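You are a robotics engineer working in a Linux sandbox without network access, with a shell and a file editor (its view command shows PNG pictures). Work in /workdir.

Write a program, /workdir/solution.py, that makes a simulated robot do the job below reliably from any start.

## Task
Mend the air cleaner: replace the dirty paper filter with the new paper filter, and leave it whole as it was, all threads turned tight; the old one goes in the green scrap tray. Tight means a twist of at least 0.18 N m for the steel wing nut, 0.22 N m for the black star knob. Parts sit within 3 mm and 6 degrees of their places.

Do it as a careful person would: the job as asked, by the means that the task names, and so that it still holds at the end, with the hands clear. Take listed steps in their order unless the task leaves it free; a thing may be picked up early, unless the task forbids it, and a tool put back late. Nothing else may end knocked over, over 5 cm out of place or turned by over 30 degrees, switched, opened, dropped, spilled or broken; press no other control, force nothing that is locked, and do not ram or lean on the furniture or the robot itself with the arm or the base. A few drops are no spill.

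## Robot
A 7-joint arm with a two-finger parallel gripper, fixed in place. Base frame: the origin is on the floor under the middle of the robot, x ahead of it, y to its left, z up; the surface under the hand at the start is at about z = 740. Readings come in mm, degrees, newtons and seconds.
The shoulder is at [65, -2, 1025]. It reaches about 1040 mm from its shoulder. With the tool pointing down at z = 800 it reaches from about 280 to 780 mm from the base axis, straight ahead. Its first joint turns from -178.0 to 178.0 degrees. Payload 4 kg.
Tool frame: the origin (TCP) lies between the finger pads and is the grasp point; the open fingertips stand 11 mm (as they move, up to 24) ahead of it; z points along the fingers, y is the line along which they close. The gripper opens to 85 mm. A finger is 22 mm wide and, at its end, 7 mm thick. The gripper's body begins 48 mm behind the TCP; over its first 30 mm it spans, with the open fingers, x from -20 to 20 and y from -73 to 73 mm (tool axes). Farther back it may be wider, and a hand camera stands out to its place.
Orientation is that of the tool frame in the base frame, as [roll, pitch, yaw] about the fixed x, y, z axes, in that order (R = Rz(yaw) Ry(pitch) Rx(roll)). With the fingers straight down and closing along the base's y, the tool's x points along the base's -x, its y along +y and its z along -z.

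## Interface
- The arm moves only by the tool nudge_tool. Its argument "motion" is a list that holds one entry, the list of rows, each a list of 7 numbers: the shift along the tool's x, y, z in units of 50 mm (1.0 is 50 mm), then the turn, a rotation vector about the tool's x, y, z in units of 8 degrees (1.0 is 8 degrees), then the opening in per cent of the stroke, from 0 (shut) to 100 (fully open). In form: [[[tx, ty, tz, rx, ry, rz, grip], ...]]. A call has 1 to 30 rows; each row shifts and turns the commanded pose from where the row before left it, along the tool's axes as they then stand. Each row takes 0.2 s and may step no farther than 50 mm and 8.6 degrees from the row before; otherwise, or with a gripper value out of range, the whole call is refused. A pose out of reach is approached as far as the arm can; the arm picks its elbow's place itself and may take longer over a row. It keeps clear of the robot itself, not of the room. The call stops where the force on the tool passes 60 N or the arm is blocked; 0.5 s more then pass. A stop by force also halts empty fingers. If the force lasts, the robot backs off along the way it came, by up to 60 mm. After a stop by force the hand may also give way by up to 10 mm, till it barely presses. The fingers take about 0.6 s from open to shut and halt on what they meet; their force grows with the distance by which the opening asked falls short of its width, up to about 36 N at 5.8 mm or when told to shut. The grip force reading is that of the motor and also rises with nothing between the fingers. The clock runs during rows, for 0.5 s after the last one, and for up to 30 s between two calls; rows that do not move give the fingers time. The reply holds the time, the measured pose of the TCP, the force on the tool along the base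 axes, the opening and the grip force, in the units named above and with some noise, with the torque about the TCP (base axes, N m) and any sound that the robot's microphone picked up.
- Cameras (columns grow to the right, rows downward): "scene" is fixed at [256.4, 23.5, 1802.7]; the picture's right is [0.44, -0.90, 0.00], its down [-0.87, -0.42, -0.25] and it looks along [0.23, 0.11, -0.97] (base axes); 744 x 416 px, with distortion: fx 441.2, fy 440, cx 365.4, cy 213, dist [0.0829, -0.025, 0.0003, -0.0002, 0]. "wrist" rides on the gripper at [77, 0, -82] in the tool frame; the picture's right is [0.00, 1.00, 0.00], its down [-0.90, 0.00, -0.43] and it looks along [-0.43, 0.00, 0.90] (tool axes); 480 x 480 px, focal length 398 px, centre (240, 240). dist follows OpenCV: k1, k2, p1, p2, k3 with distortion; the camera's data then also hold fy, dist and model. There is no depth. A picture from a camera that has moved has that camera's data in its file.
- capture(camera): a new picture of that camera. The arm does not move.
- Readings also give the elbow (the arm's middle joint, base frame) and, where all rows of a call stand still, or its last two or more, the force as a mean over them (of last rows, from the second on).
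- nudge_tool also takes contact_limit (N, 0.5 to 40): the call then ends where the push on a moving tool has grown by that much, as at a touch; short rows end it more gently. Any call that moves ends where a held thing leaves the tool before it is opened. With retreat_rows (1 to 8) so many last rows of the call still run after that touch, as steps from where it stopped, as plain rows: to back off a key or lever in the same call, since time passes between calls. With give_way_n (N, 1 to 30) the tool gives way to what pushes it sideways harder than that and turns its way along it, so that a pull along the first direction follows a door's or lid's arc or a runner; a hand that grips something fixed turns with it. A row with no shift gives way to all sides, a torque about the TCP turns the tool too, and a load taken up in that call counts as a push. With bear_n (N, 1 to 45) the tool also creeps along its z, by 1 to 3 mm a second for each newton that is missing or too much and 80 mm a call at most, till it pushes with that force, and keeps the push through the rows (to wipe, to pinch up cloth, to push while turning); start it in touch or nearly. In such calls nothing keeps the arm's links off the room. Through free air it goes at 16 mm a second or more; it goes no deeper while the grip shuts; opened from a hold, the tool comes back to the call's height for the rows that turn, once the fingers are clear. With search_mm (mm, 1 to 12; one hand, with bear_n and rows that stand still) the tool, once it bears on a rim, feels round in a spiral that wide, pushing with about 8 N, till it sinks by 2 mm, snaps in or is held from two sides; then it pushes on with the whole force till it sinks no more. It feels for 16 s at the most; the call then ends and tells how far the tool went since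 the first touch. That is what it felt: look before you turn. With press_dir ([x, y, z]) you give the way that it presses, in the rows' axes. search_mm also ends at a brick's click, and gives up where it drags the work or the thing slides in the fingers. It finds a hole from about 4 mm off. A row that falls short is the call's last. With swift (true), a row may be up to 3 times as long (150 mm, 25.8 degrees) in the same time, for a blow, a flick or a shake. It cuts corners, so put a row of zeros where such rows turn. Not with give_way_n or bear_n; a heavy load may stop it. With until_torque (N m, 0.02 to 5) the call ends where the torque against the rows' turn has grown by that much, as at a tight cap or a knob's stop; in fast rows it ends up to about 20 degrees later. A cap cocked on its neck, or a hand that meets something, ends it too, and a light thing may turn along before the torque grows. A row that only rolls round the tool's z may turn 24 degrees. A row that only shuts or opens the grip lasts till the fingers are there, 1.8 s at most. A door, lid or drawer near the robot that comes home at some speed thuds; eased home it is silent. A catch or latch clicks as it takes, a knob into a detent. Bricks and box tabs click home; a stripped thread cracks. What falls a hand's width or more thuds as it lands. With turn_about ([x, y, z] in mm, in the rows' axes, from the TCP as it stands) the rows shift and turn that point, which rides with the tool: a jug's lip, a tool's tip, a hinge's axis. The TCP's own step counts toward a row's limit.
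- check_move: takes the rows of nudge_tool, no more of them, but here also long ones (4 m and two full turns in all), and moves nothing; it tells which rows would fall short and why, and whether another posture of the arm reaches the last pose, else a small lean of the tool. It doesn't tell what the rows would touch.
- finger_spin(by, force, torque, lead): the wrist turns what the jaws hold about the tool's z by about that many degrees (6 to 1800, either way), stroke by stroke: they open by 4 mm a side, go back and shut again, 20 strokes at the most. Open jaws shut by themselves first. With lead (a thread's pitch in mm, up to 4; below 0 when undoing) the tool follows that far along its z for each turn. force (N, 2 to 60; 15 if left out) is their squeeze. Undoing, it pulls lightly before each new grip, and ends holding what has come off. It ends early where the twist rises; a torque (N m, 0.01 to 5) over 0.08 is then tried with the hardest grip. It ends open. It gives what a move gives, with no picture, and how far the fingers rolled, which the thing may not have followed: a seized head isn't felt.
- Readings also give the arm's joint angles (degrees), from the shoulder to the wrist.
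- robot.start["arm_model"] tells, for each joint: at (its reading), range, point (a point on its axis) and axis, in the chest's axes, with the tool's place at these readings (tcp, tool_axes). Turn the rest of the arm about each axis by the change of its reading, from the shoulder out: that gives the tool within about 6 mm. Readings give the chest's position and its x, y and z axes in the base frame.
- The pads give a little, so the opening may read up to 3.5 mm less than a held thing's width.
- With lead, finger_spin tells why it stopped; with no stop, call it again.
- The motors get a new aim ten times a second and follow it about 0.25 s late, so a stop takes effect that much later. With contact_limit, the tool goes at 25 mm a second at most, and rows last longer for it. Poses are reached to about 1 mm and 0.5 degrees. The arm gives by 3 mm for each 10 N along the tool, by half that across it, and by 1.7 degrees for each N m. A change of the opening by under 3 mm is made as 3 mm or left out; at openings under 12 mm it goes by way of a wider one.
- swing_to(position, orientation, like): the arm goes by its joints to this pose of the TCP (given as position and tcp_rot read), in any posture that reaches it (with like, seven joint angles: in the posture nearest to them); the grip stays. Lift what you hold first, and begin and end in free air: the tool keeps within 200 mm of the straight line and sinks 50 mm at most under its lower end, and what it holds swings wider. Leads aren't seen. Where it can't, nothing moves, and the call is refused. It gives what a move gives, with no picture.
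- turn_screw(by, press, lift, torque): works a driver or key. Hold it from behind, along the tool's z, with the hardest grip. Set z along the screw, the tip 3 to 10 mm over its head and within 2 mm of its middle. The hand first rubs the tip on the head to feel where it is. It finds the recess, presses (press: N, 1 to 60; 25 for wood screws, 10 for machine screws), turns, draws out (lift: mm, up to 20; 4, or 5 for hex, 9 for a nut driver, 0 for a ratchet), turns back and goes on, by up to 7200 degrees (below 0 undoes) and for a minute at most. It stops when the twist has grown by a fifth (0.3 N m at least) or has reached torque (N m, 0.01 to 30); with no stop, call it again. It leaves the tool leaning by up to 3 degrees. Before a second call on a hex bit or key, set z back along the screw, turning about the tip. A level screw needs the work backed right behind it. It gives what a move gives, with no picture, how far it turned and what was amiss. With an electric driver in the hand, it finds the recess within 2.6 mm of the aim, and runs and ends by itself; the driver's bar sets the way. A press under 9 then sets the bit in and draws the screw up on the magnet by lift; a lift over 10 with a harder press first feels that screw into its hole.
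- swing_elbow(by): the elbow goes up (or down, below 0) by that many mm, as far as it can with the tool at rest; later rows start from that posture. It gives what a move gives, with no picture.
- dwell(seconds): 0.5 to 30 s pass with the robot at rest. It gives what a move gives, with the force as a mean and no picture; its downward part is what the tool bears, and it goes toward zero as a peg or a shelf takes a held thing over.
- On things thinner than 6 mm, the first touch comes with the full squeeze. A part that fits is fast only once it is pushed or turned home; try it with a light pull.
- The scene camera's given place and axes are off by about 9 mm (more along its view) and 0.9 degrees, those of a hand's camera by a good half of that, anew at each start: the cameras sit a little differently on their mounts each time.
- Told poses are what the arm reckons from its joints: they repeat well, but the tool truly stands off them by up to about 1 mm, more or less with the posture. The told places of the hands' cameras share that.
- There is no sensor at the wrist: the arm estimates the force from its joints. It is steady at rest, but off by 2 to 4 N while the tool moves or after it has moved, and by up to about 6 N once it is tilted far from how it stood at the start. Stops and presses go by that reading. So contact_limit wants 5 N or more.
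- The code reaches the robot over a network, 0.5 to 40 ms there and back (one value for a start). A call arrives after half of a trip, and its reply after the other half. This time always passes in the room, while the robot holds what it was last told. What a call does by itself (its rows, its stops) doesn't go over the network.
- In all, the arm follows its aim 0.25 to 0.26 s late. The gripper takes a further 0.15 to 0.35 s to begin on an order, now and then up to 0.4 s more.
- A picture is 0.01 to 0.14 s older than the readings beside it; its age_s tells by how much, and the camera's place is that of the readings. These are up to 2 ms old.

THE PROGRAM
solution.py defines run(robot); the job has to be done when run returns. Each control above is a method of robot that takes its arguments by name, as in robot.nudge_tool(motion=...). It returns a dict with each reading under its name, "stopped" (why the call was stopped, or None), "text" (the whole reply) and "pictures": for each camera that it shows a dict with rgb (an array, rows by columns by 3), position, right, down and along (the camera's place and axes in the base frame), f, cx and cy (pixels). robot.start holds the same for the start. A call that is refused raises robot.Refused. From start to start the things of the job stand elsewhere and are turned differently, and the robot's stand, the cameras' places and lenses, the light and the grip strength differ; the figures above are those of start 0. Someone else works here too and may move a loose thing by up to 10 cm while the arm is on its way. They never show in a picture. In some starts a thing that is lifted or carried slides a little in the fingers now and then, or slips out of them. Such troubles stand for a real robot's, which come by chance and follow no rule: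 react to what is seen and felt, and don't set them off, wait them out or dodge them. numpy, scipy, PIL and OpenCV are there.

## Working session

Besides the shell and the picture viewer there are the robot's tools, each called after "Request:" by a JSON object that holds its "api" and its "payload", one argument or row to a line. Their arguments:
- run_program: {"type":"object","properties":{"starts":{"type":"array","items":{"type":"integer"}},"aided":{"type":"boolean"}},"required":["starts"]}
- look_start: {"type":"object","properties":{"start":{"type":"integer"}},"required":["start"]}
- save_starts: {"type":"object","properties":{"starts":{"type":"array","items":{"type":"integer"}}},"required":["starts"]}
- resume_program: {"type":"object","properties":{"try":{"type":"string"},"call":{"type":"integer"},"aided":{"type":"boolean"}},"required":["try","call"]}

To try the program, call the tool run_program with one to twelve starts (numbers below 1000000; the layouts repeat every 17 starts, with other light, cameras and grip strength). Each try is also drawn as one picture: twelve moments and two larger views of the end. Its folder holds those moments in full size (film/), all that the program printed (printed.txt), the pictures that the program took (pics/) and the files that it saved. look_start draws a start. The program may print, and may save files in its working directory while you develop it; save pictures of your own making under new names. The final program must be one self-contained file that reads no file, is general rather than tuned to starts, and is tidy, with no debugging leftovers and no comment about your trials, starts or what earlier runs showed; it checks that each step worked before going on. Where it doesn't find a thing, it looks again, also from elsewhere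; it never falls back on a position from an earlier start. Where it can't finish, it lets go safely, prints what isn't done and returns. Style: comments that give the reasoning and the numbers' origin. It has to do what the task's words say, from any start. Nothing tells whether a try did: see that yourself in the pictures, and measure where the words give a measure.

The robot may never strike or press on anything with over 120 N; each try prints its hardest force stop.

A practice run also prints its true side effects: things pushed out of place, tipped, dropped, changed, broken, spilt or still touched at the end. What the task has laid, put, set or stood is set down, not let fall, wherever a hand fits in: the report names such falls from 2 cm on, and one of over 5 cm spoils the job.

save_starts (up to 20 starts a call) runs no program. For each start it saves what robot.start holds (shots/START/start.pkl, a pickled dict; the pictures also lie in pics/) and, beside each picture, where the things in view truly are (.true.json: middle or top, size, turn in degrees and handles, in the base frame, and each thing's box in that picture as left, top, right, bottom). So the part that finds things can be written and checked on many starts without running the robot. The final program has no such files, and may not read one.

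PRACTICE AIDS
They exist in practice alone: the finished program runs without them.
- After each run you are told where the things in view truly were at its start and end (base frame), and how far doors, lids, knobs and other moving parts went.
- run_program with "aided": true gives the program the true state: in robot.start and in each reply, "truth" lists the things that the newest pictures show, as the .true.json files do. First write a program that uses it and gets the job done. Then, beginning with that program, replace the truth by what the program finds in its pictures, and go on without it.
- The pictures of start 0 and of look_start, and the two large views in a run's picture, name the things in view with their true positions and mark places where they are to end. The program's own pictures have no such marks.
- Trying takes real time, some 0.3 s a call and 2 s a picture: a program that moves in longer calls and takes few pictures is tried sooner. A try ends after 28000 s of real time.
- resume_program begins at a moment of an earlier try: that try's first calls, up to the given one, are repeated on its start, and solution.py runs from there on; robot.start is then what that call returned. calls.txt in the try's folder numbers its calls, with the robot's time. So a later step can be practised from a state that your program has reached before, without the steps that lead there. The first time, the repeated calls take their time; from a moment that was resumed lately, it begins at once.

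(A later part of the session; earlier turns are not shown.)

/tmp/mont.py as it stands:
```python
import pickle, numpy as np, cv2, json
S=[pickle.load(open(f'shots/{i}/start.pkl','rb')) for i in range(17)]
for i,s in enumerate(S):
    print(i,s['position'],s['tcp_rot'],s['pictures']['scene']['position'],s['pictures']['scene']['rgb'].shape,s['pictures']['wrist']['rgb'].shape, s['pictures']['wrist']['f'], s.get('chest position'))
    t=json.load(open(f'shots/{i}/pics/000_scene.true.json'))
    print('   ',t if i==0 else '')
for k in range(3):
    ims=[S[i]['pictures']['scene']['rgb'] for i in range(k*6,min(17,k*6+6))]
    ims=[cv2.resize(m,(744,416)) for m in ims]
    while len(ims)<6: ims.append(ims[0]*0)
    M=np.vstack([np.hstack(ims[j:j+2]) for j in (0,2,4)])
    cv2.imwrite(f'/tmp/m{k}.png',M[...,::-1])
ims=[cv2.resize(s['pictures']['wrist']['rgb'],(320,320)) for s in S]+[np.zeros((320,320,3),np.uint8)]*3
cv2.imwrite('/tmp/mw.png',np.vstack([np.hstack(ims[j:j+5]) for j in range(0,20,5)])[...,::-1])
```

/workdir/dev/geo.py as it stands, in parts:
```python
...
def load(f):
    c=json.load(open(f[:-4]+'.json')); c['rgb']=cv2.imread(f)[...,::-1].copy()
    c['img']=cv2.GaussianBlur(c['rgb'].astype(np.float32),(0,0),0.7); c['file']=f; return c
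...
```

View /workdir/start0/pics/000_scene.png

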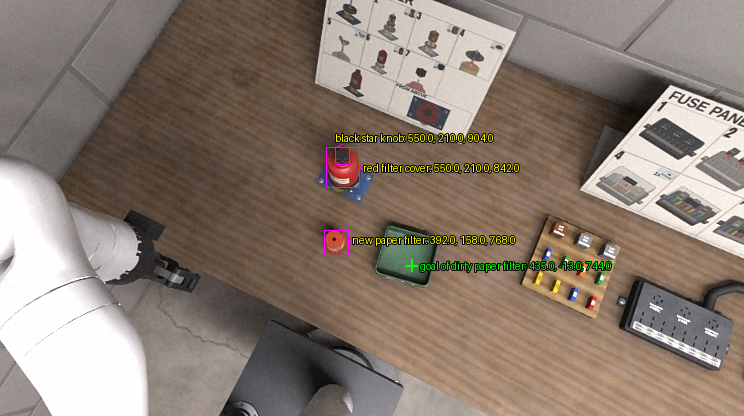

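```bash
cd /workdir && cat dev/mont.py dev/zoom.py; python - <<'E'
import cv2,numpy as np
ims=[cv2.imread(f'shots/{i}/pics/000_scene.png') for i in range(17)]
print([m.shape for m in ims])
rows=[np.hstack(ims[i:i+3]) for i in range(0,9,3)]
cv2.imwrite('pics/sc_a.png',np.vstack(rows))
ims.append(np.zeros_like(ims[0]))
rows=[np.hstack(ims[i:i+3]) for i in range(9,18,3)]
cv2.imwrite('pics/sc_b.png',np.vstack(rows))
E
python - <<'E'
import json,glob,pickle
for i in range(17):
    d={}
    for f in glob.glob(f'/workdir/shots/{i}/pics/*.true.json'):
        for t in json.load(open(f))['things']: d[t['name']]=t
    s=pickle.load(open(f'/workdir/shots/{i}/start.pkl','rb'))
    c=s['pictures']['scene']
    g=lambda n,k='centre': d[n].get(k) if n in d else None
    print(i,'cl',g('red filter cover'),'new',g('new paper filter'),'tray',g('scrap','top'),g('scrap','yaw'),'tcp',s['position'],'cam',c['position'],c['along'])
E
```

```text
import sys,cv2,numpy as np
out=sys.argv[1]; cols=int(sys.argv[2]); size=int(sys.argv[3]); fs=sys.argv[4:]
ims=[]
for f in fs:
    m=cv2.imread(f)
    if 'wrist' in f: m=m[::-1,::-1].copy()
    h,w=m.shape[:2]; s=size/max(h,w); m=cv2.resize(m,None,fx=s,fy=s,interpolation=cv2.INTER_CUBIC)
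    c=np.zeros((size,size,3),np.uint8); c[:m.shape[0],:m.shape[1]]=m[:size,:size]
    cv2.putText(c,f.split('/')[-1][:14],(3,14),0,0.5,(0,255,255),1); ims.append(c)
while len(ims)%cols: ims.append(ims[0]*0)
cv2.imwrite(out,np.vstack([np.hstack(ims[i:i+cols]) for i in range(0,len(ims),cols)]))
import sys,cv2,numpy as np
# out scale (file x0 y0 x1 y1)*  in upright picture coordinates
out=sys.argv[1]; s=float(sys.argv[2]); a=sys.argv[3:]; ims=[]
for i in range(0,len(a),5):
    m=cv2.imread(a[i])
    if 'wrist' in a[i]: m=m[::-1,::-1]
    x0,y0,x1,y1=map(int,a[i+1:i+5]); ims.append(cv2.resize(m[y0:y1,x0:x1],None,fx=s,fy=s,interpolation=cv2.INTER_CUBIC))
h=max(m.shape[0] for m in ims)
cv2.imwrite(out,np.hstack([np.pad(m,((0,h-m.shape[0]),(0,4),(0,0))) for m in ims]))
[(416, 744, 3), (416, 744, 3), (416, 744, 3), (416, 744, 3), (416, 744, 3), (416, 744, 3), (416, 744, 3), (416, 744, 3), (416, 744, 3), (416, 744, 3), (416, 744, 3), (416, 744, 3), (416, 744, 3), (416, 744, 3), (416, 744, 3), (416, 744, 3), (416, 744, 3)]
0 cl [550.0, 210.0, 842.0] new [392.0, 158.0, 768.0] tray [435.0, -13.0, 744.0] -80.0 tcp [199.3, 318.9, 1152.7] cam [ 256.4   23.5 1802.7] [ 0.225   0.1099 -0.9682]
1 cl [650.0, 110.0, 842.0] new [771.0, 94.0, 768.0] tray [606.0, -51.0, 744.0] -91.0 tcp [415.7, 196.1, 1101.5] cam [ -46.2 -664.5 1573.3] [ 0.5411  0.6557 -0.5266]
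2 cl [700.0, 210.0, 842.0] new [624.0, 307.0, 768.0] tray [686.0, -22.0, 744.0] -101.0 tcp [376.4, -13.7, 1141.4] cam [ 273.5   96.8 2061.6] [ 0.329   0.0872 -0.9403]
3 cl [550.0, 160.0, 842.0] new [540.0, 297.0, 768.0] tray [521.0, -166.0, 744.0] -63.0 tcp [389.1, -244.9, 1117.8] cam [ -67.5  669.9 1759. ] [ 0.455  -0.5434 -0.7055]
4 cl [700.0, 160.0, 842.0] new [603.0, 317.0, 768.0] tray [592.0, 6.0, 744.0] -116.0 tcp [446.1, 10.2, 1125.1] cam [ 359.7  197.4 1736.5] [ 0.3277 -0.0196 -0.9446]
5 cl [550.0, 60.0, 842.0] new [660.0, 111.0, 768.0] tray [610.0, -195.0, 744.0] -97.0 tcp [428.2, 76.3, 1123.1] cam [ 352.   181.8 1792.7] [ 0.2713 -0.0729 -0.9597]
6 cl [600.0, 210.0, 842.0] new [682.0, 404.0, 768.0] tray [509.0, 1.0, 744.0] -78.0 tcp [374.8, -30.0, 1193.2] cam [ 228.   137.2 1786.1] [ 0.3094  0.0773 -0.9478]
7 cl [550.0, 110.0, 842.0] new [377.0, 141.0, 768.0] tray [460.0, -127.0, 744.0] -116.0 tcp [391.6, -240.9, 1116.3] cam [ 308.6  -76.6 1783.2] [ 0.2341  0.0918 -0.9679]
8 cl [550.0, 110.0, 842.0] new [419.0, 166.0, 768.0] tray [476.0, -75.0, 744.0] -57.0 tcp [237.4, 291.7, 1171.0] cam [ 221.8   53.1 1767.7] [ 0.2807 -0.0633 -0.9577]
9 cl [600.0, 110.0, 842.0] new [494.0, 152.0, 768.0] tray [573.0, -100.0, 744.0] -126.0 tcp [420.0, -186.7, 1130.7] cam [ 289.   332.6 1786.1] [ 0.2624 -0.1509 -0.9531]
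10 cl [650.0, 210.0, 842.0] new [793.0, 211.0, 768.0] tray [723.0, 41.0, 744.0] -96.0 tcp [452.7, 79.4, 1114.5] cam [ 389.2  314.6 1745.7] [ 0.3062 -0.053  -0.9505]
11 cl [650.0, 160.0, 842.0] new [490.0, 168.0, 768.0] tray [565.0, -101.0, 744.0] -57.0 tcp [372.9, 48.6, 1156.2] cam [ 371.   285.9 1802.9] [ 0.1856 -0.1228 -0.9749]
12 cl [550.0, 210.0, 842.0] new [516.0, 384.0, 768.0] tray None None tcp [404.7, 219.0, 1117.2] cam [ 315.5  355.8 1750. ] [ 0.1994 -0.1526 -0.968 ]
13 cl [550.0, 110.0, 842.0] new [475.0, 248.0, 768.0] tray [555.0, -81.0, 744.0] -80.0 tcp [226.5, 299.8, 1158.2] cam [ 254.4 -140.  1754.1] [ 0.2752  0.2865 -0.9177]
14 cl [550.0, 210.0, 842.0] new [521.0, 342.0, 768.0] tray [578.0, -118.0, 744.0] -80.0 tcp [441.1, -129.4, 1090.1] cam [ 256.9  114.  1772.7] [ 2.702e-01 -1.000e-04 -9.628e-01]
15 cl [600.0, 110.0, 842.0] new [448.0, 150.0, 768.0] tray [567.0, -201.0, 744.0] -100.0 tcp [416.3, 169.1, 1120.0] cam [-200.6 -440.7 1887.5] [ 0.556   0.4039 -0.7265]
16 cl [650.0, 110.0, 842.0] new [535.0, 309.0, 768.0] tray [687.0, -207.0, 744.0] -110.0 tcp [428.3, 241.6, 1104.2] cam [ 384.2   76.4 1829.8] [ 0.2432 -0.0224 -0.9697]
```

View /workdir/pics/sc_a.png

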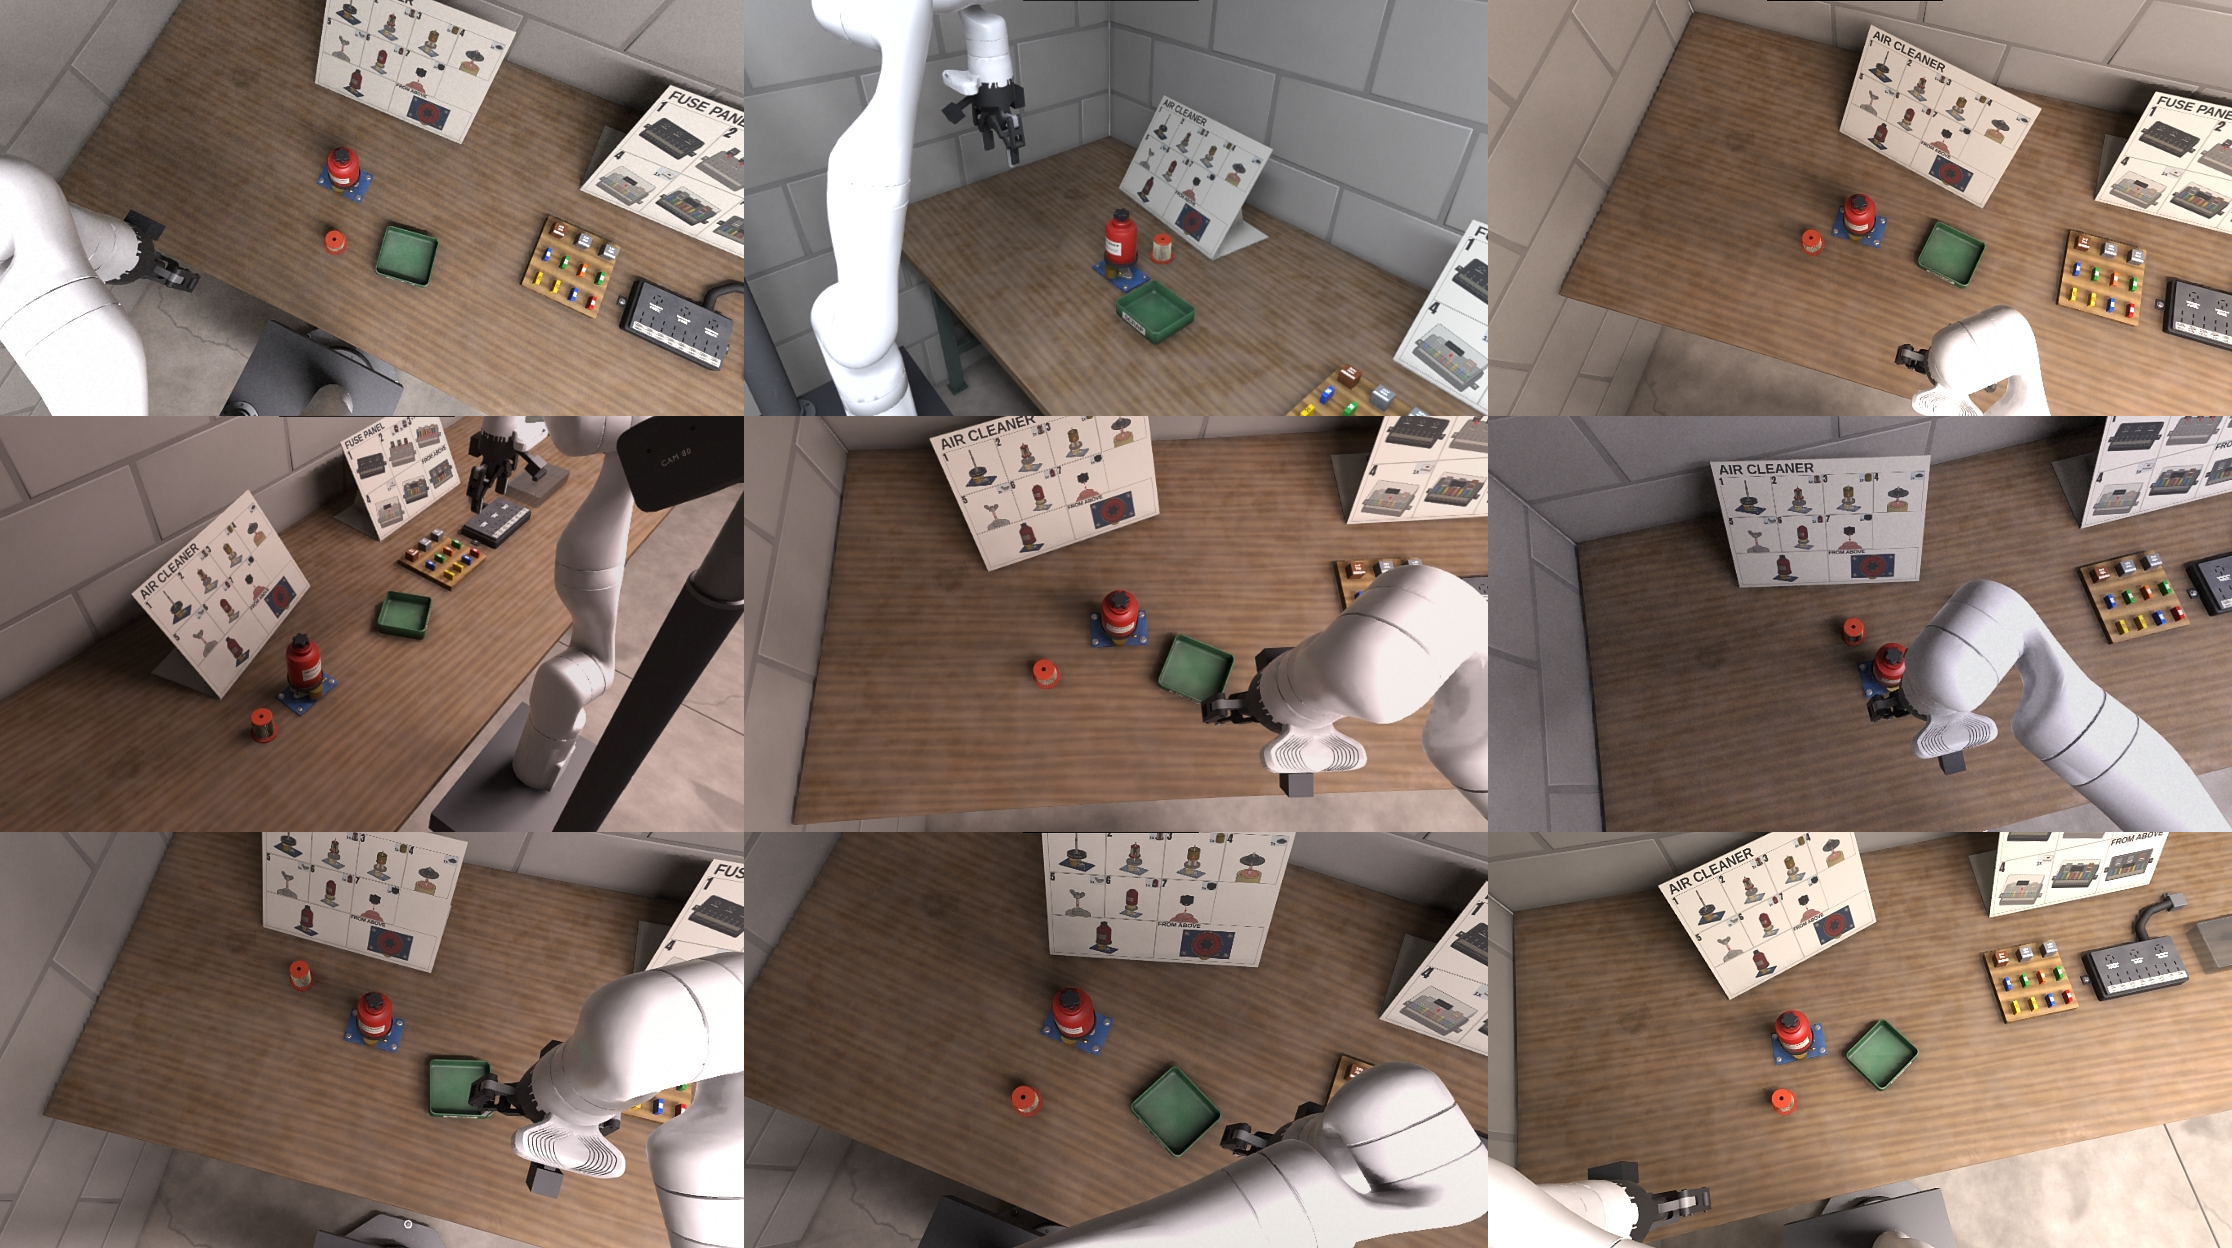

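View /workdir/pics/sc_b.png

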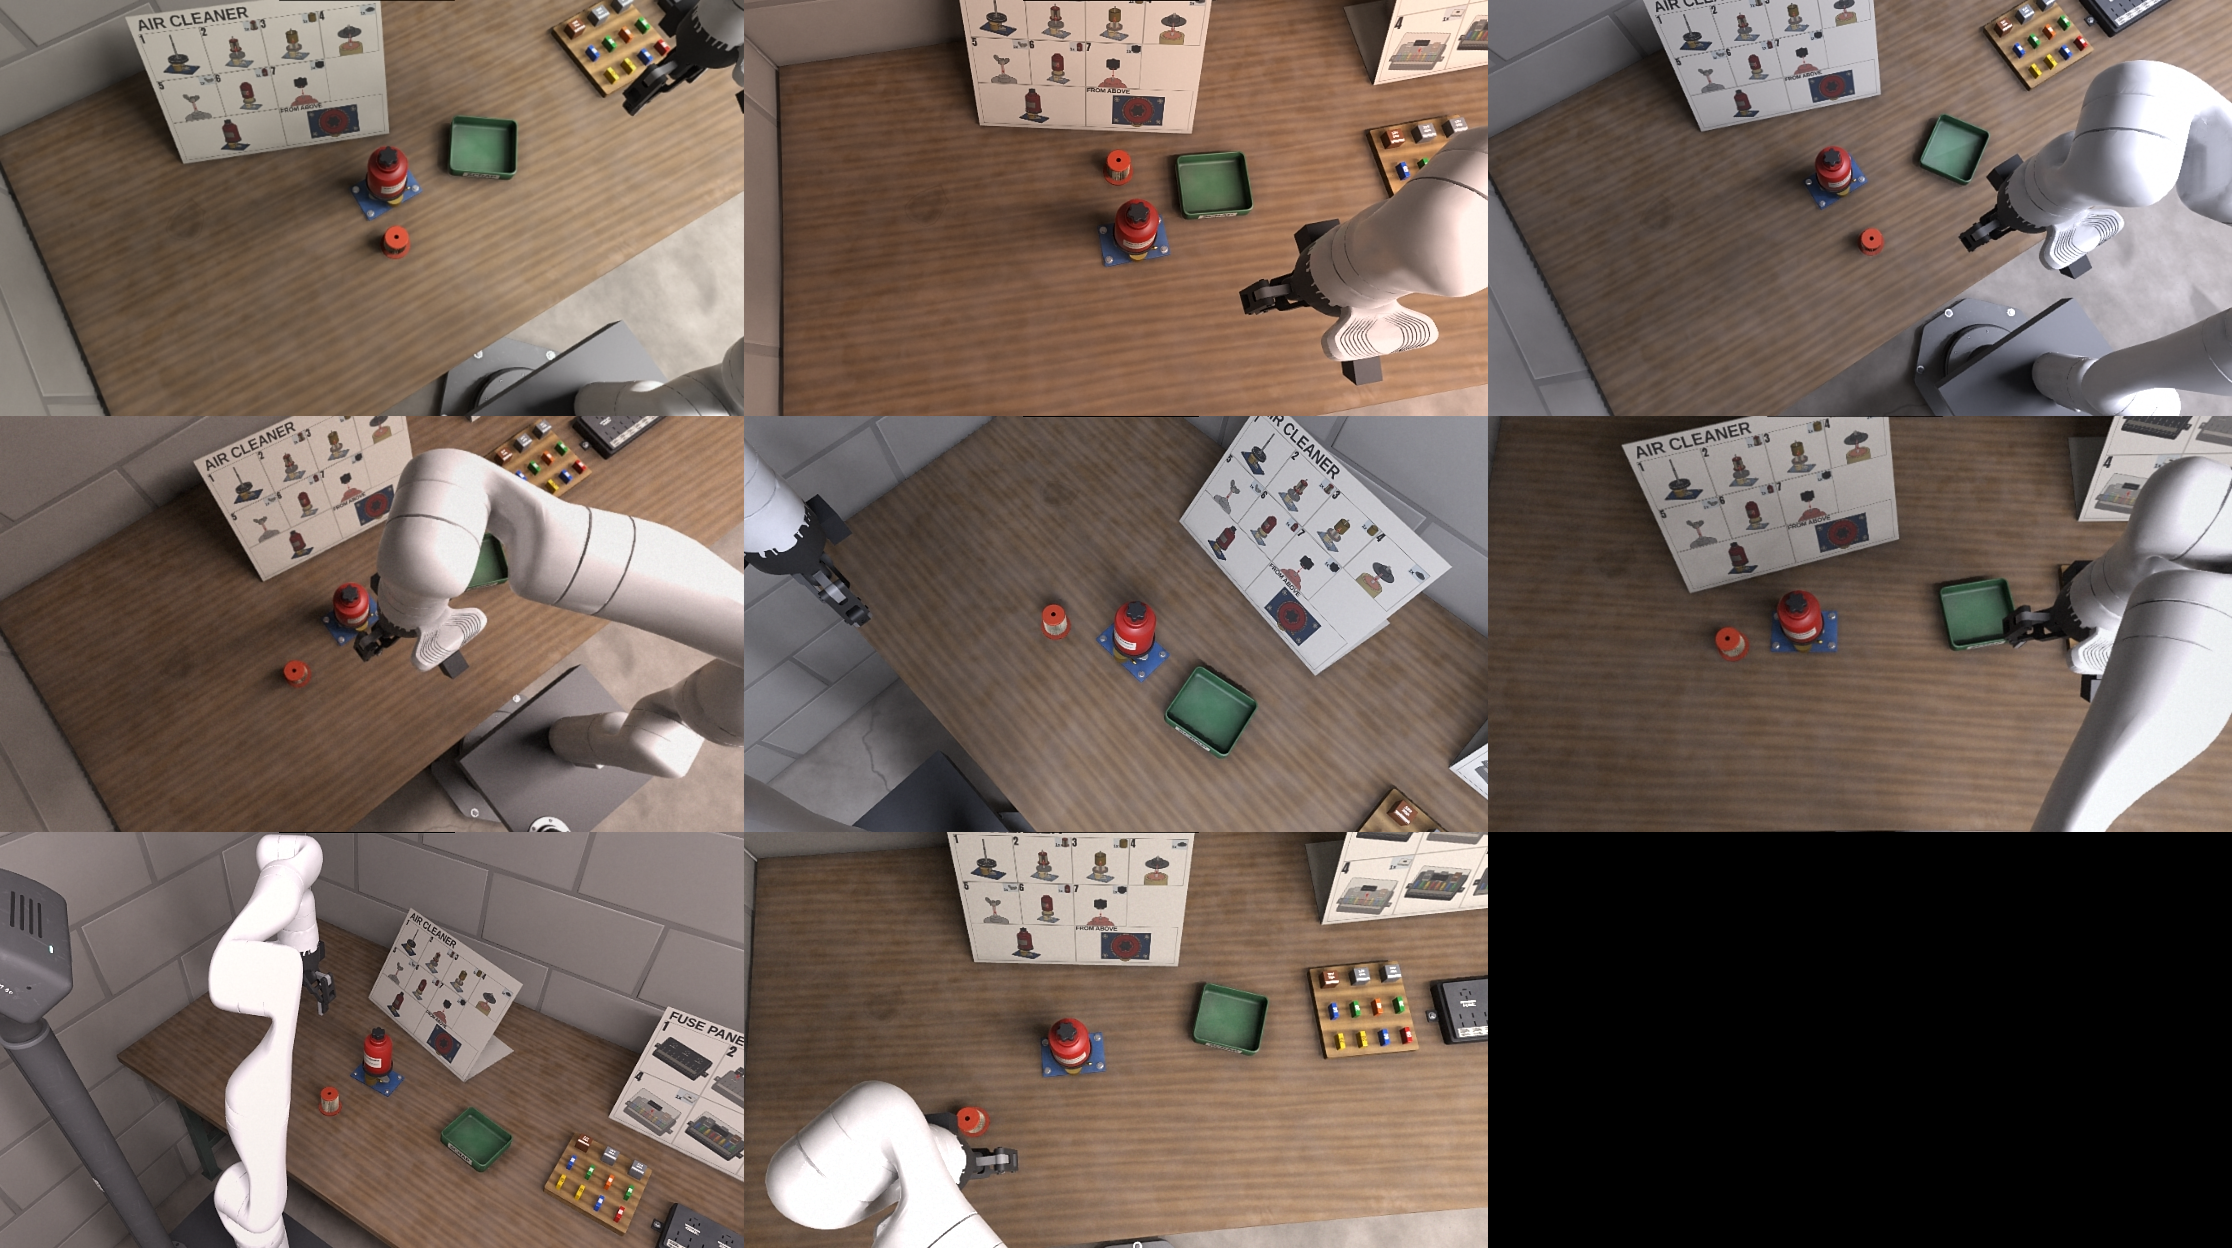

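```bash
cd /workdir && for r in 002 005 006 007 008 010; do echo $r $(ls runs/${r}_start0/pics/*.png | xargs -n1 basename | tr '\n' ' '); done
```

```text
002 000_scene.png 000_wrist.png 003_wrist.png 006_wrist.png 008_wrist.png 010_wrist.png 013_wrist.png 015_wrist.png 017_wrist.png 020_wrist.png 022_wrist.png 026_wrist.png 028_wrist.png 031_wrist.png 034_wrist.png 038_wrist.png
005 000_scene.png 000_wrist.png 012_wrist.png 034_wrist.png 056_wrist.png 074_wrist.png 076_wrist.png 080_wrist.png 084_wrist.png 088_wrist.png
006 089_wrist.png 111_wrist.png 113_wrist.png 116_wrist.png 121_wrist.png 126_wrist.png 128_wrist.png 131_wrist.png
007 138_wrist.png 140_wrist.png 146_wrist.png 164_wrist.png 182_wrist.png 200_wrist.png 215_wrist.png 217_wrist.png 221_wrist.png 224_wrist.png 226_wrist.png 229_wrist.png 232_wrist.png 234_wrist.png 240_wrist.png 242_wrist.png 245_wrist.png
008 246_wrist.png 256_wrist.png 258_wrist.png 260_wrist.png 263_wrist.png 265_wrist.png 267_wrist.png 270_wrist.png 273_wrist.png 275_wrist.png 278_wrist.png
010 281_wrist.png 287_wrist.png 296_wrist.png 299_wrist.png 303_wrist.png 305_wrist.png 307_wrist.png 310_wrist.png 314_wrist.png 317_wrist.png 320_wrist.png 328_wrist.png 330_wrist.png 333_wrist.png 340_wrist.png 343_wrist.png 346_wrist.png 353_wrist.png 355_wrist.png
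```

```bash
cd /workdir && R=runs; python dev/mont.py pics/m1.png 4 480 $R/002_start0/pics/{026,028,031,034,038}_wrist.png $R/005_start0/pics/{056,074,076,080,084,088}_wrist.png $R/006_start0/pics/{113,116,121,126,128}_wrist.png; python dev/mont.py pics/m2.png 4 480 $R/007_start0/pics/{138,200,215,217,221,224,226,229,232,234,240,242}_wrist.png $R/008_start0/pics/{256,258,260,263}_wrist.png; python dev/mont.py pics/m3.png 4 480 $R/008_start0/pics/{265,267,270,278}_wrist.png $R/010_start0/pics/{287,296,299,303,305,307,314,320,328,333,343,355}_wrist.png
```

```text
(no output)
```

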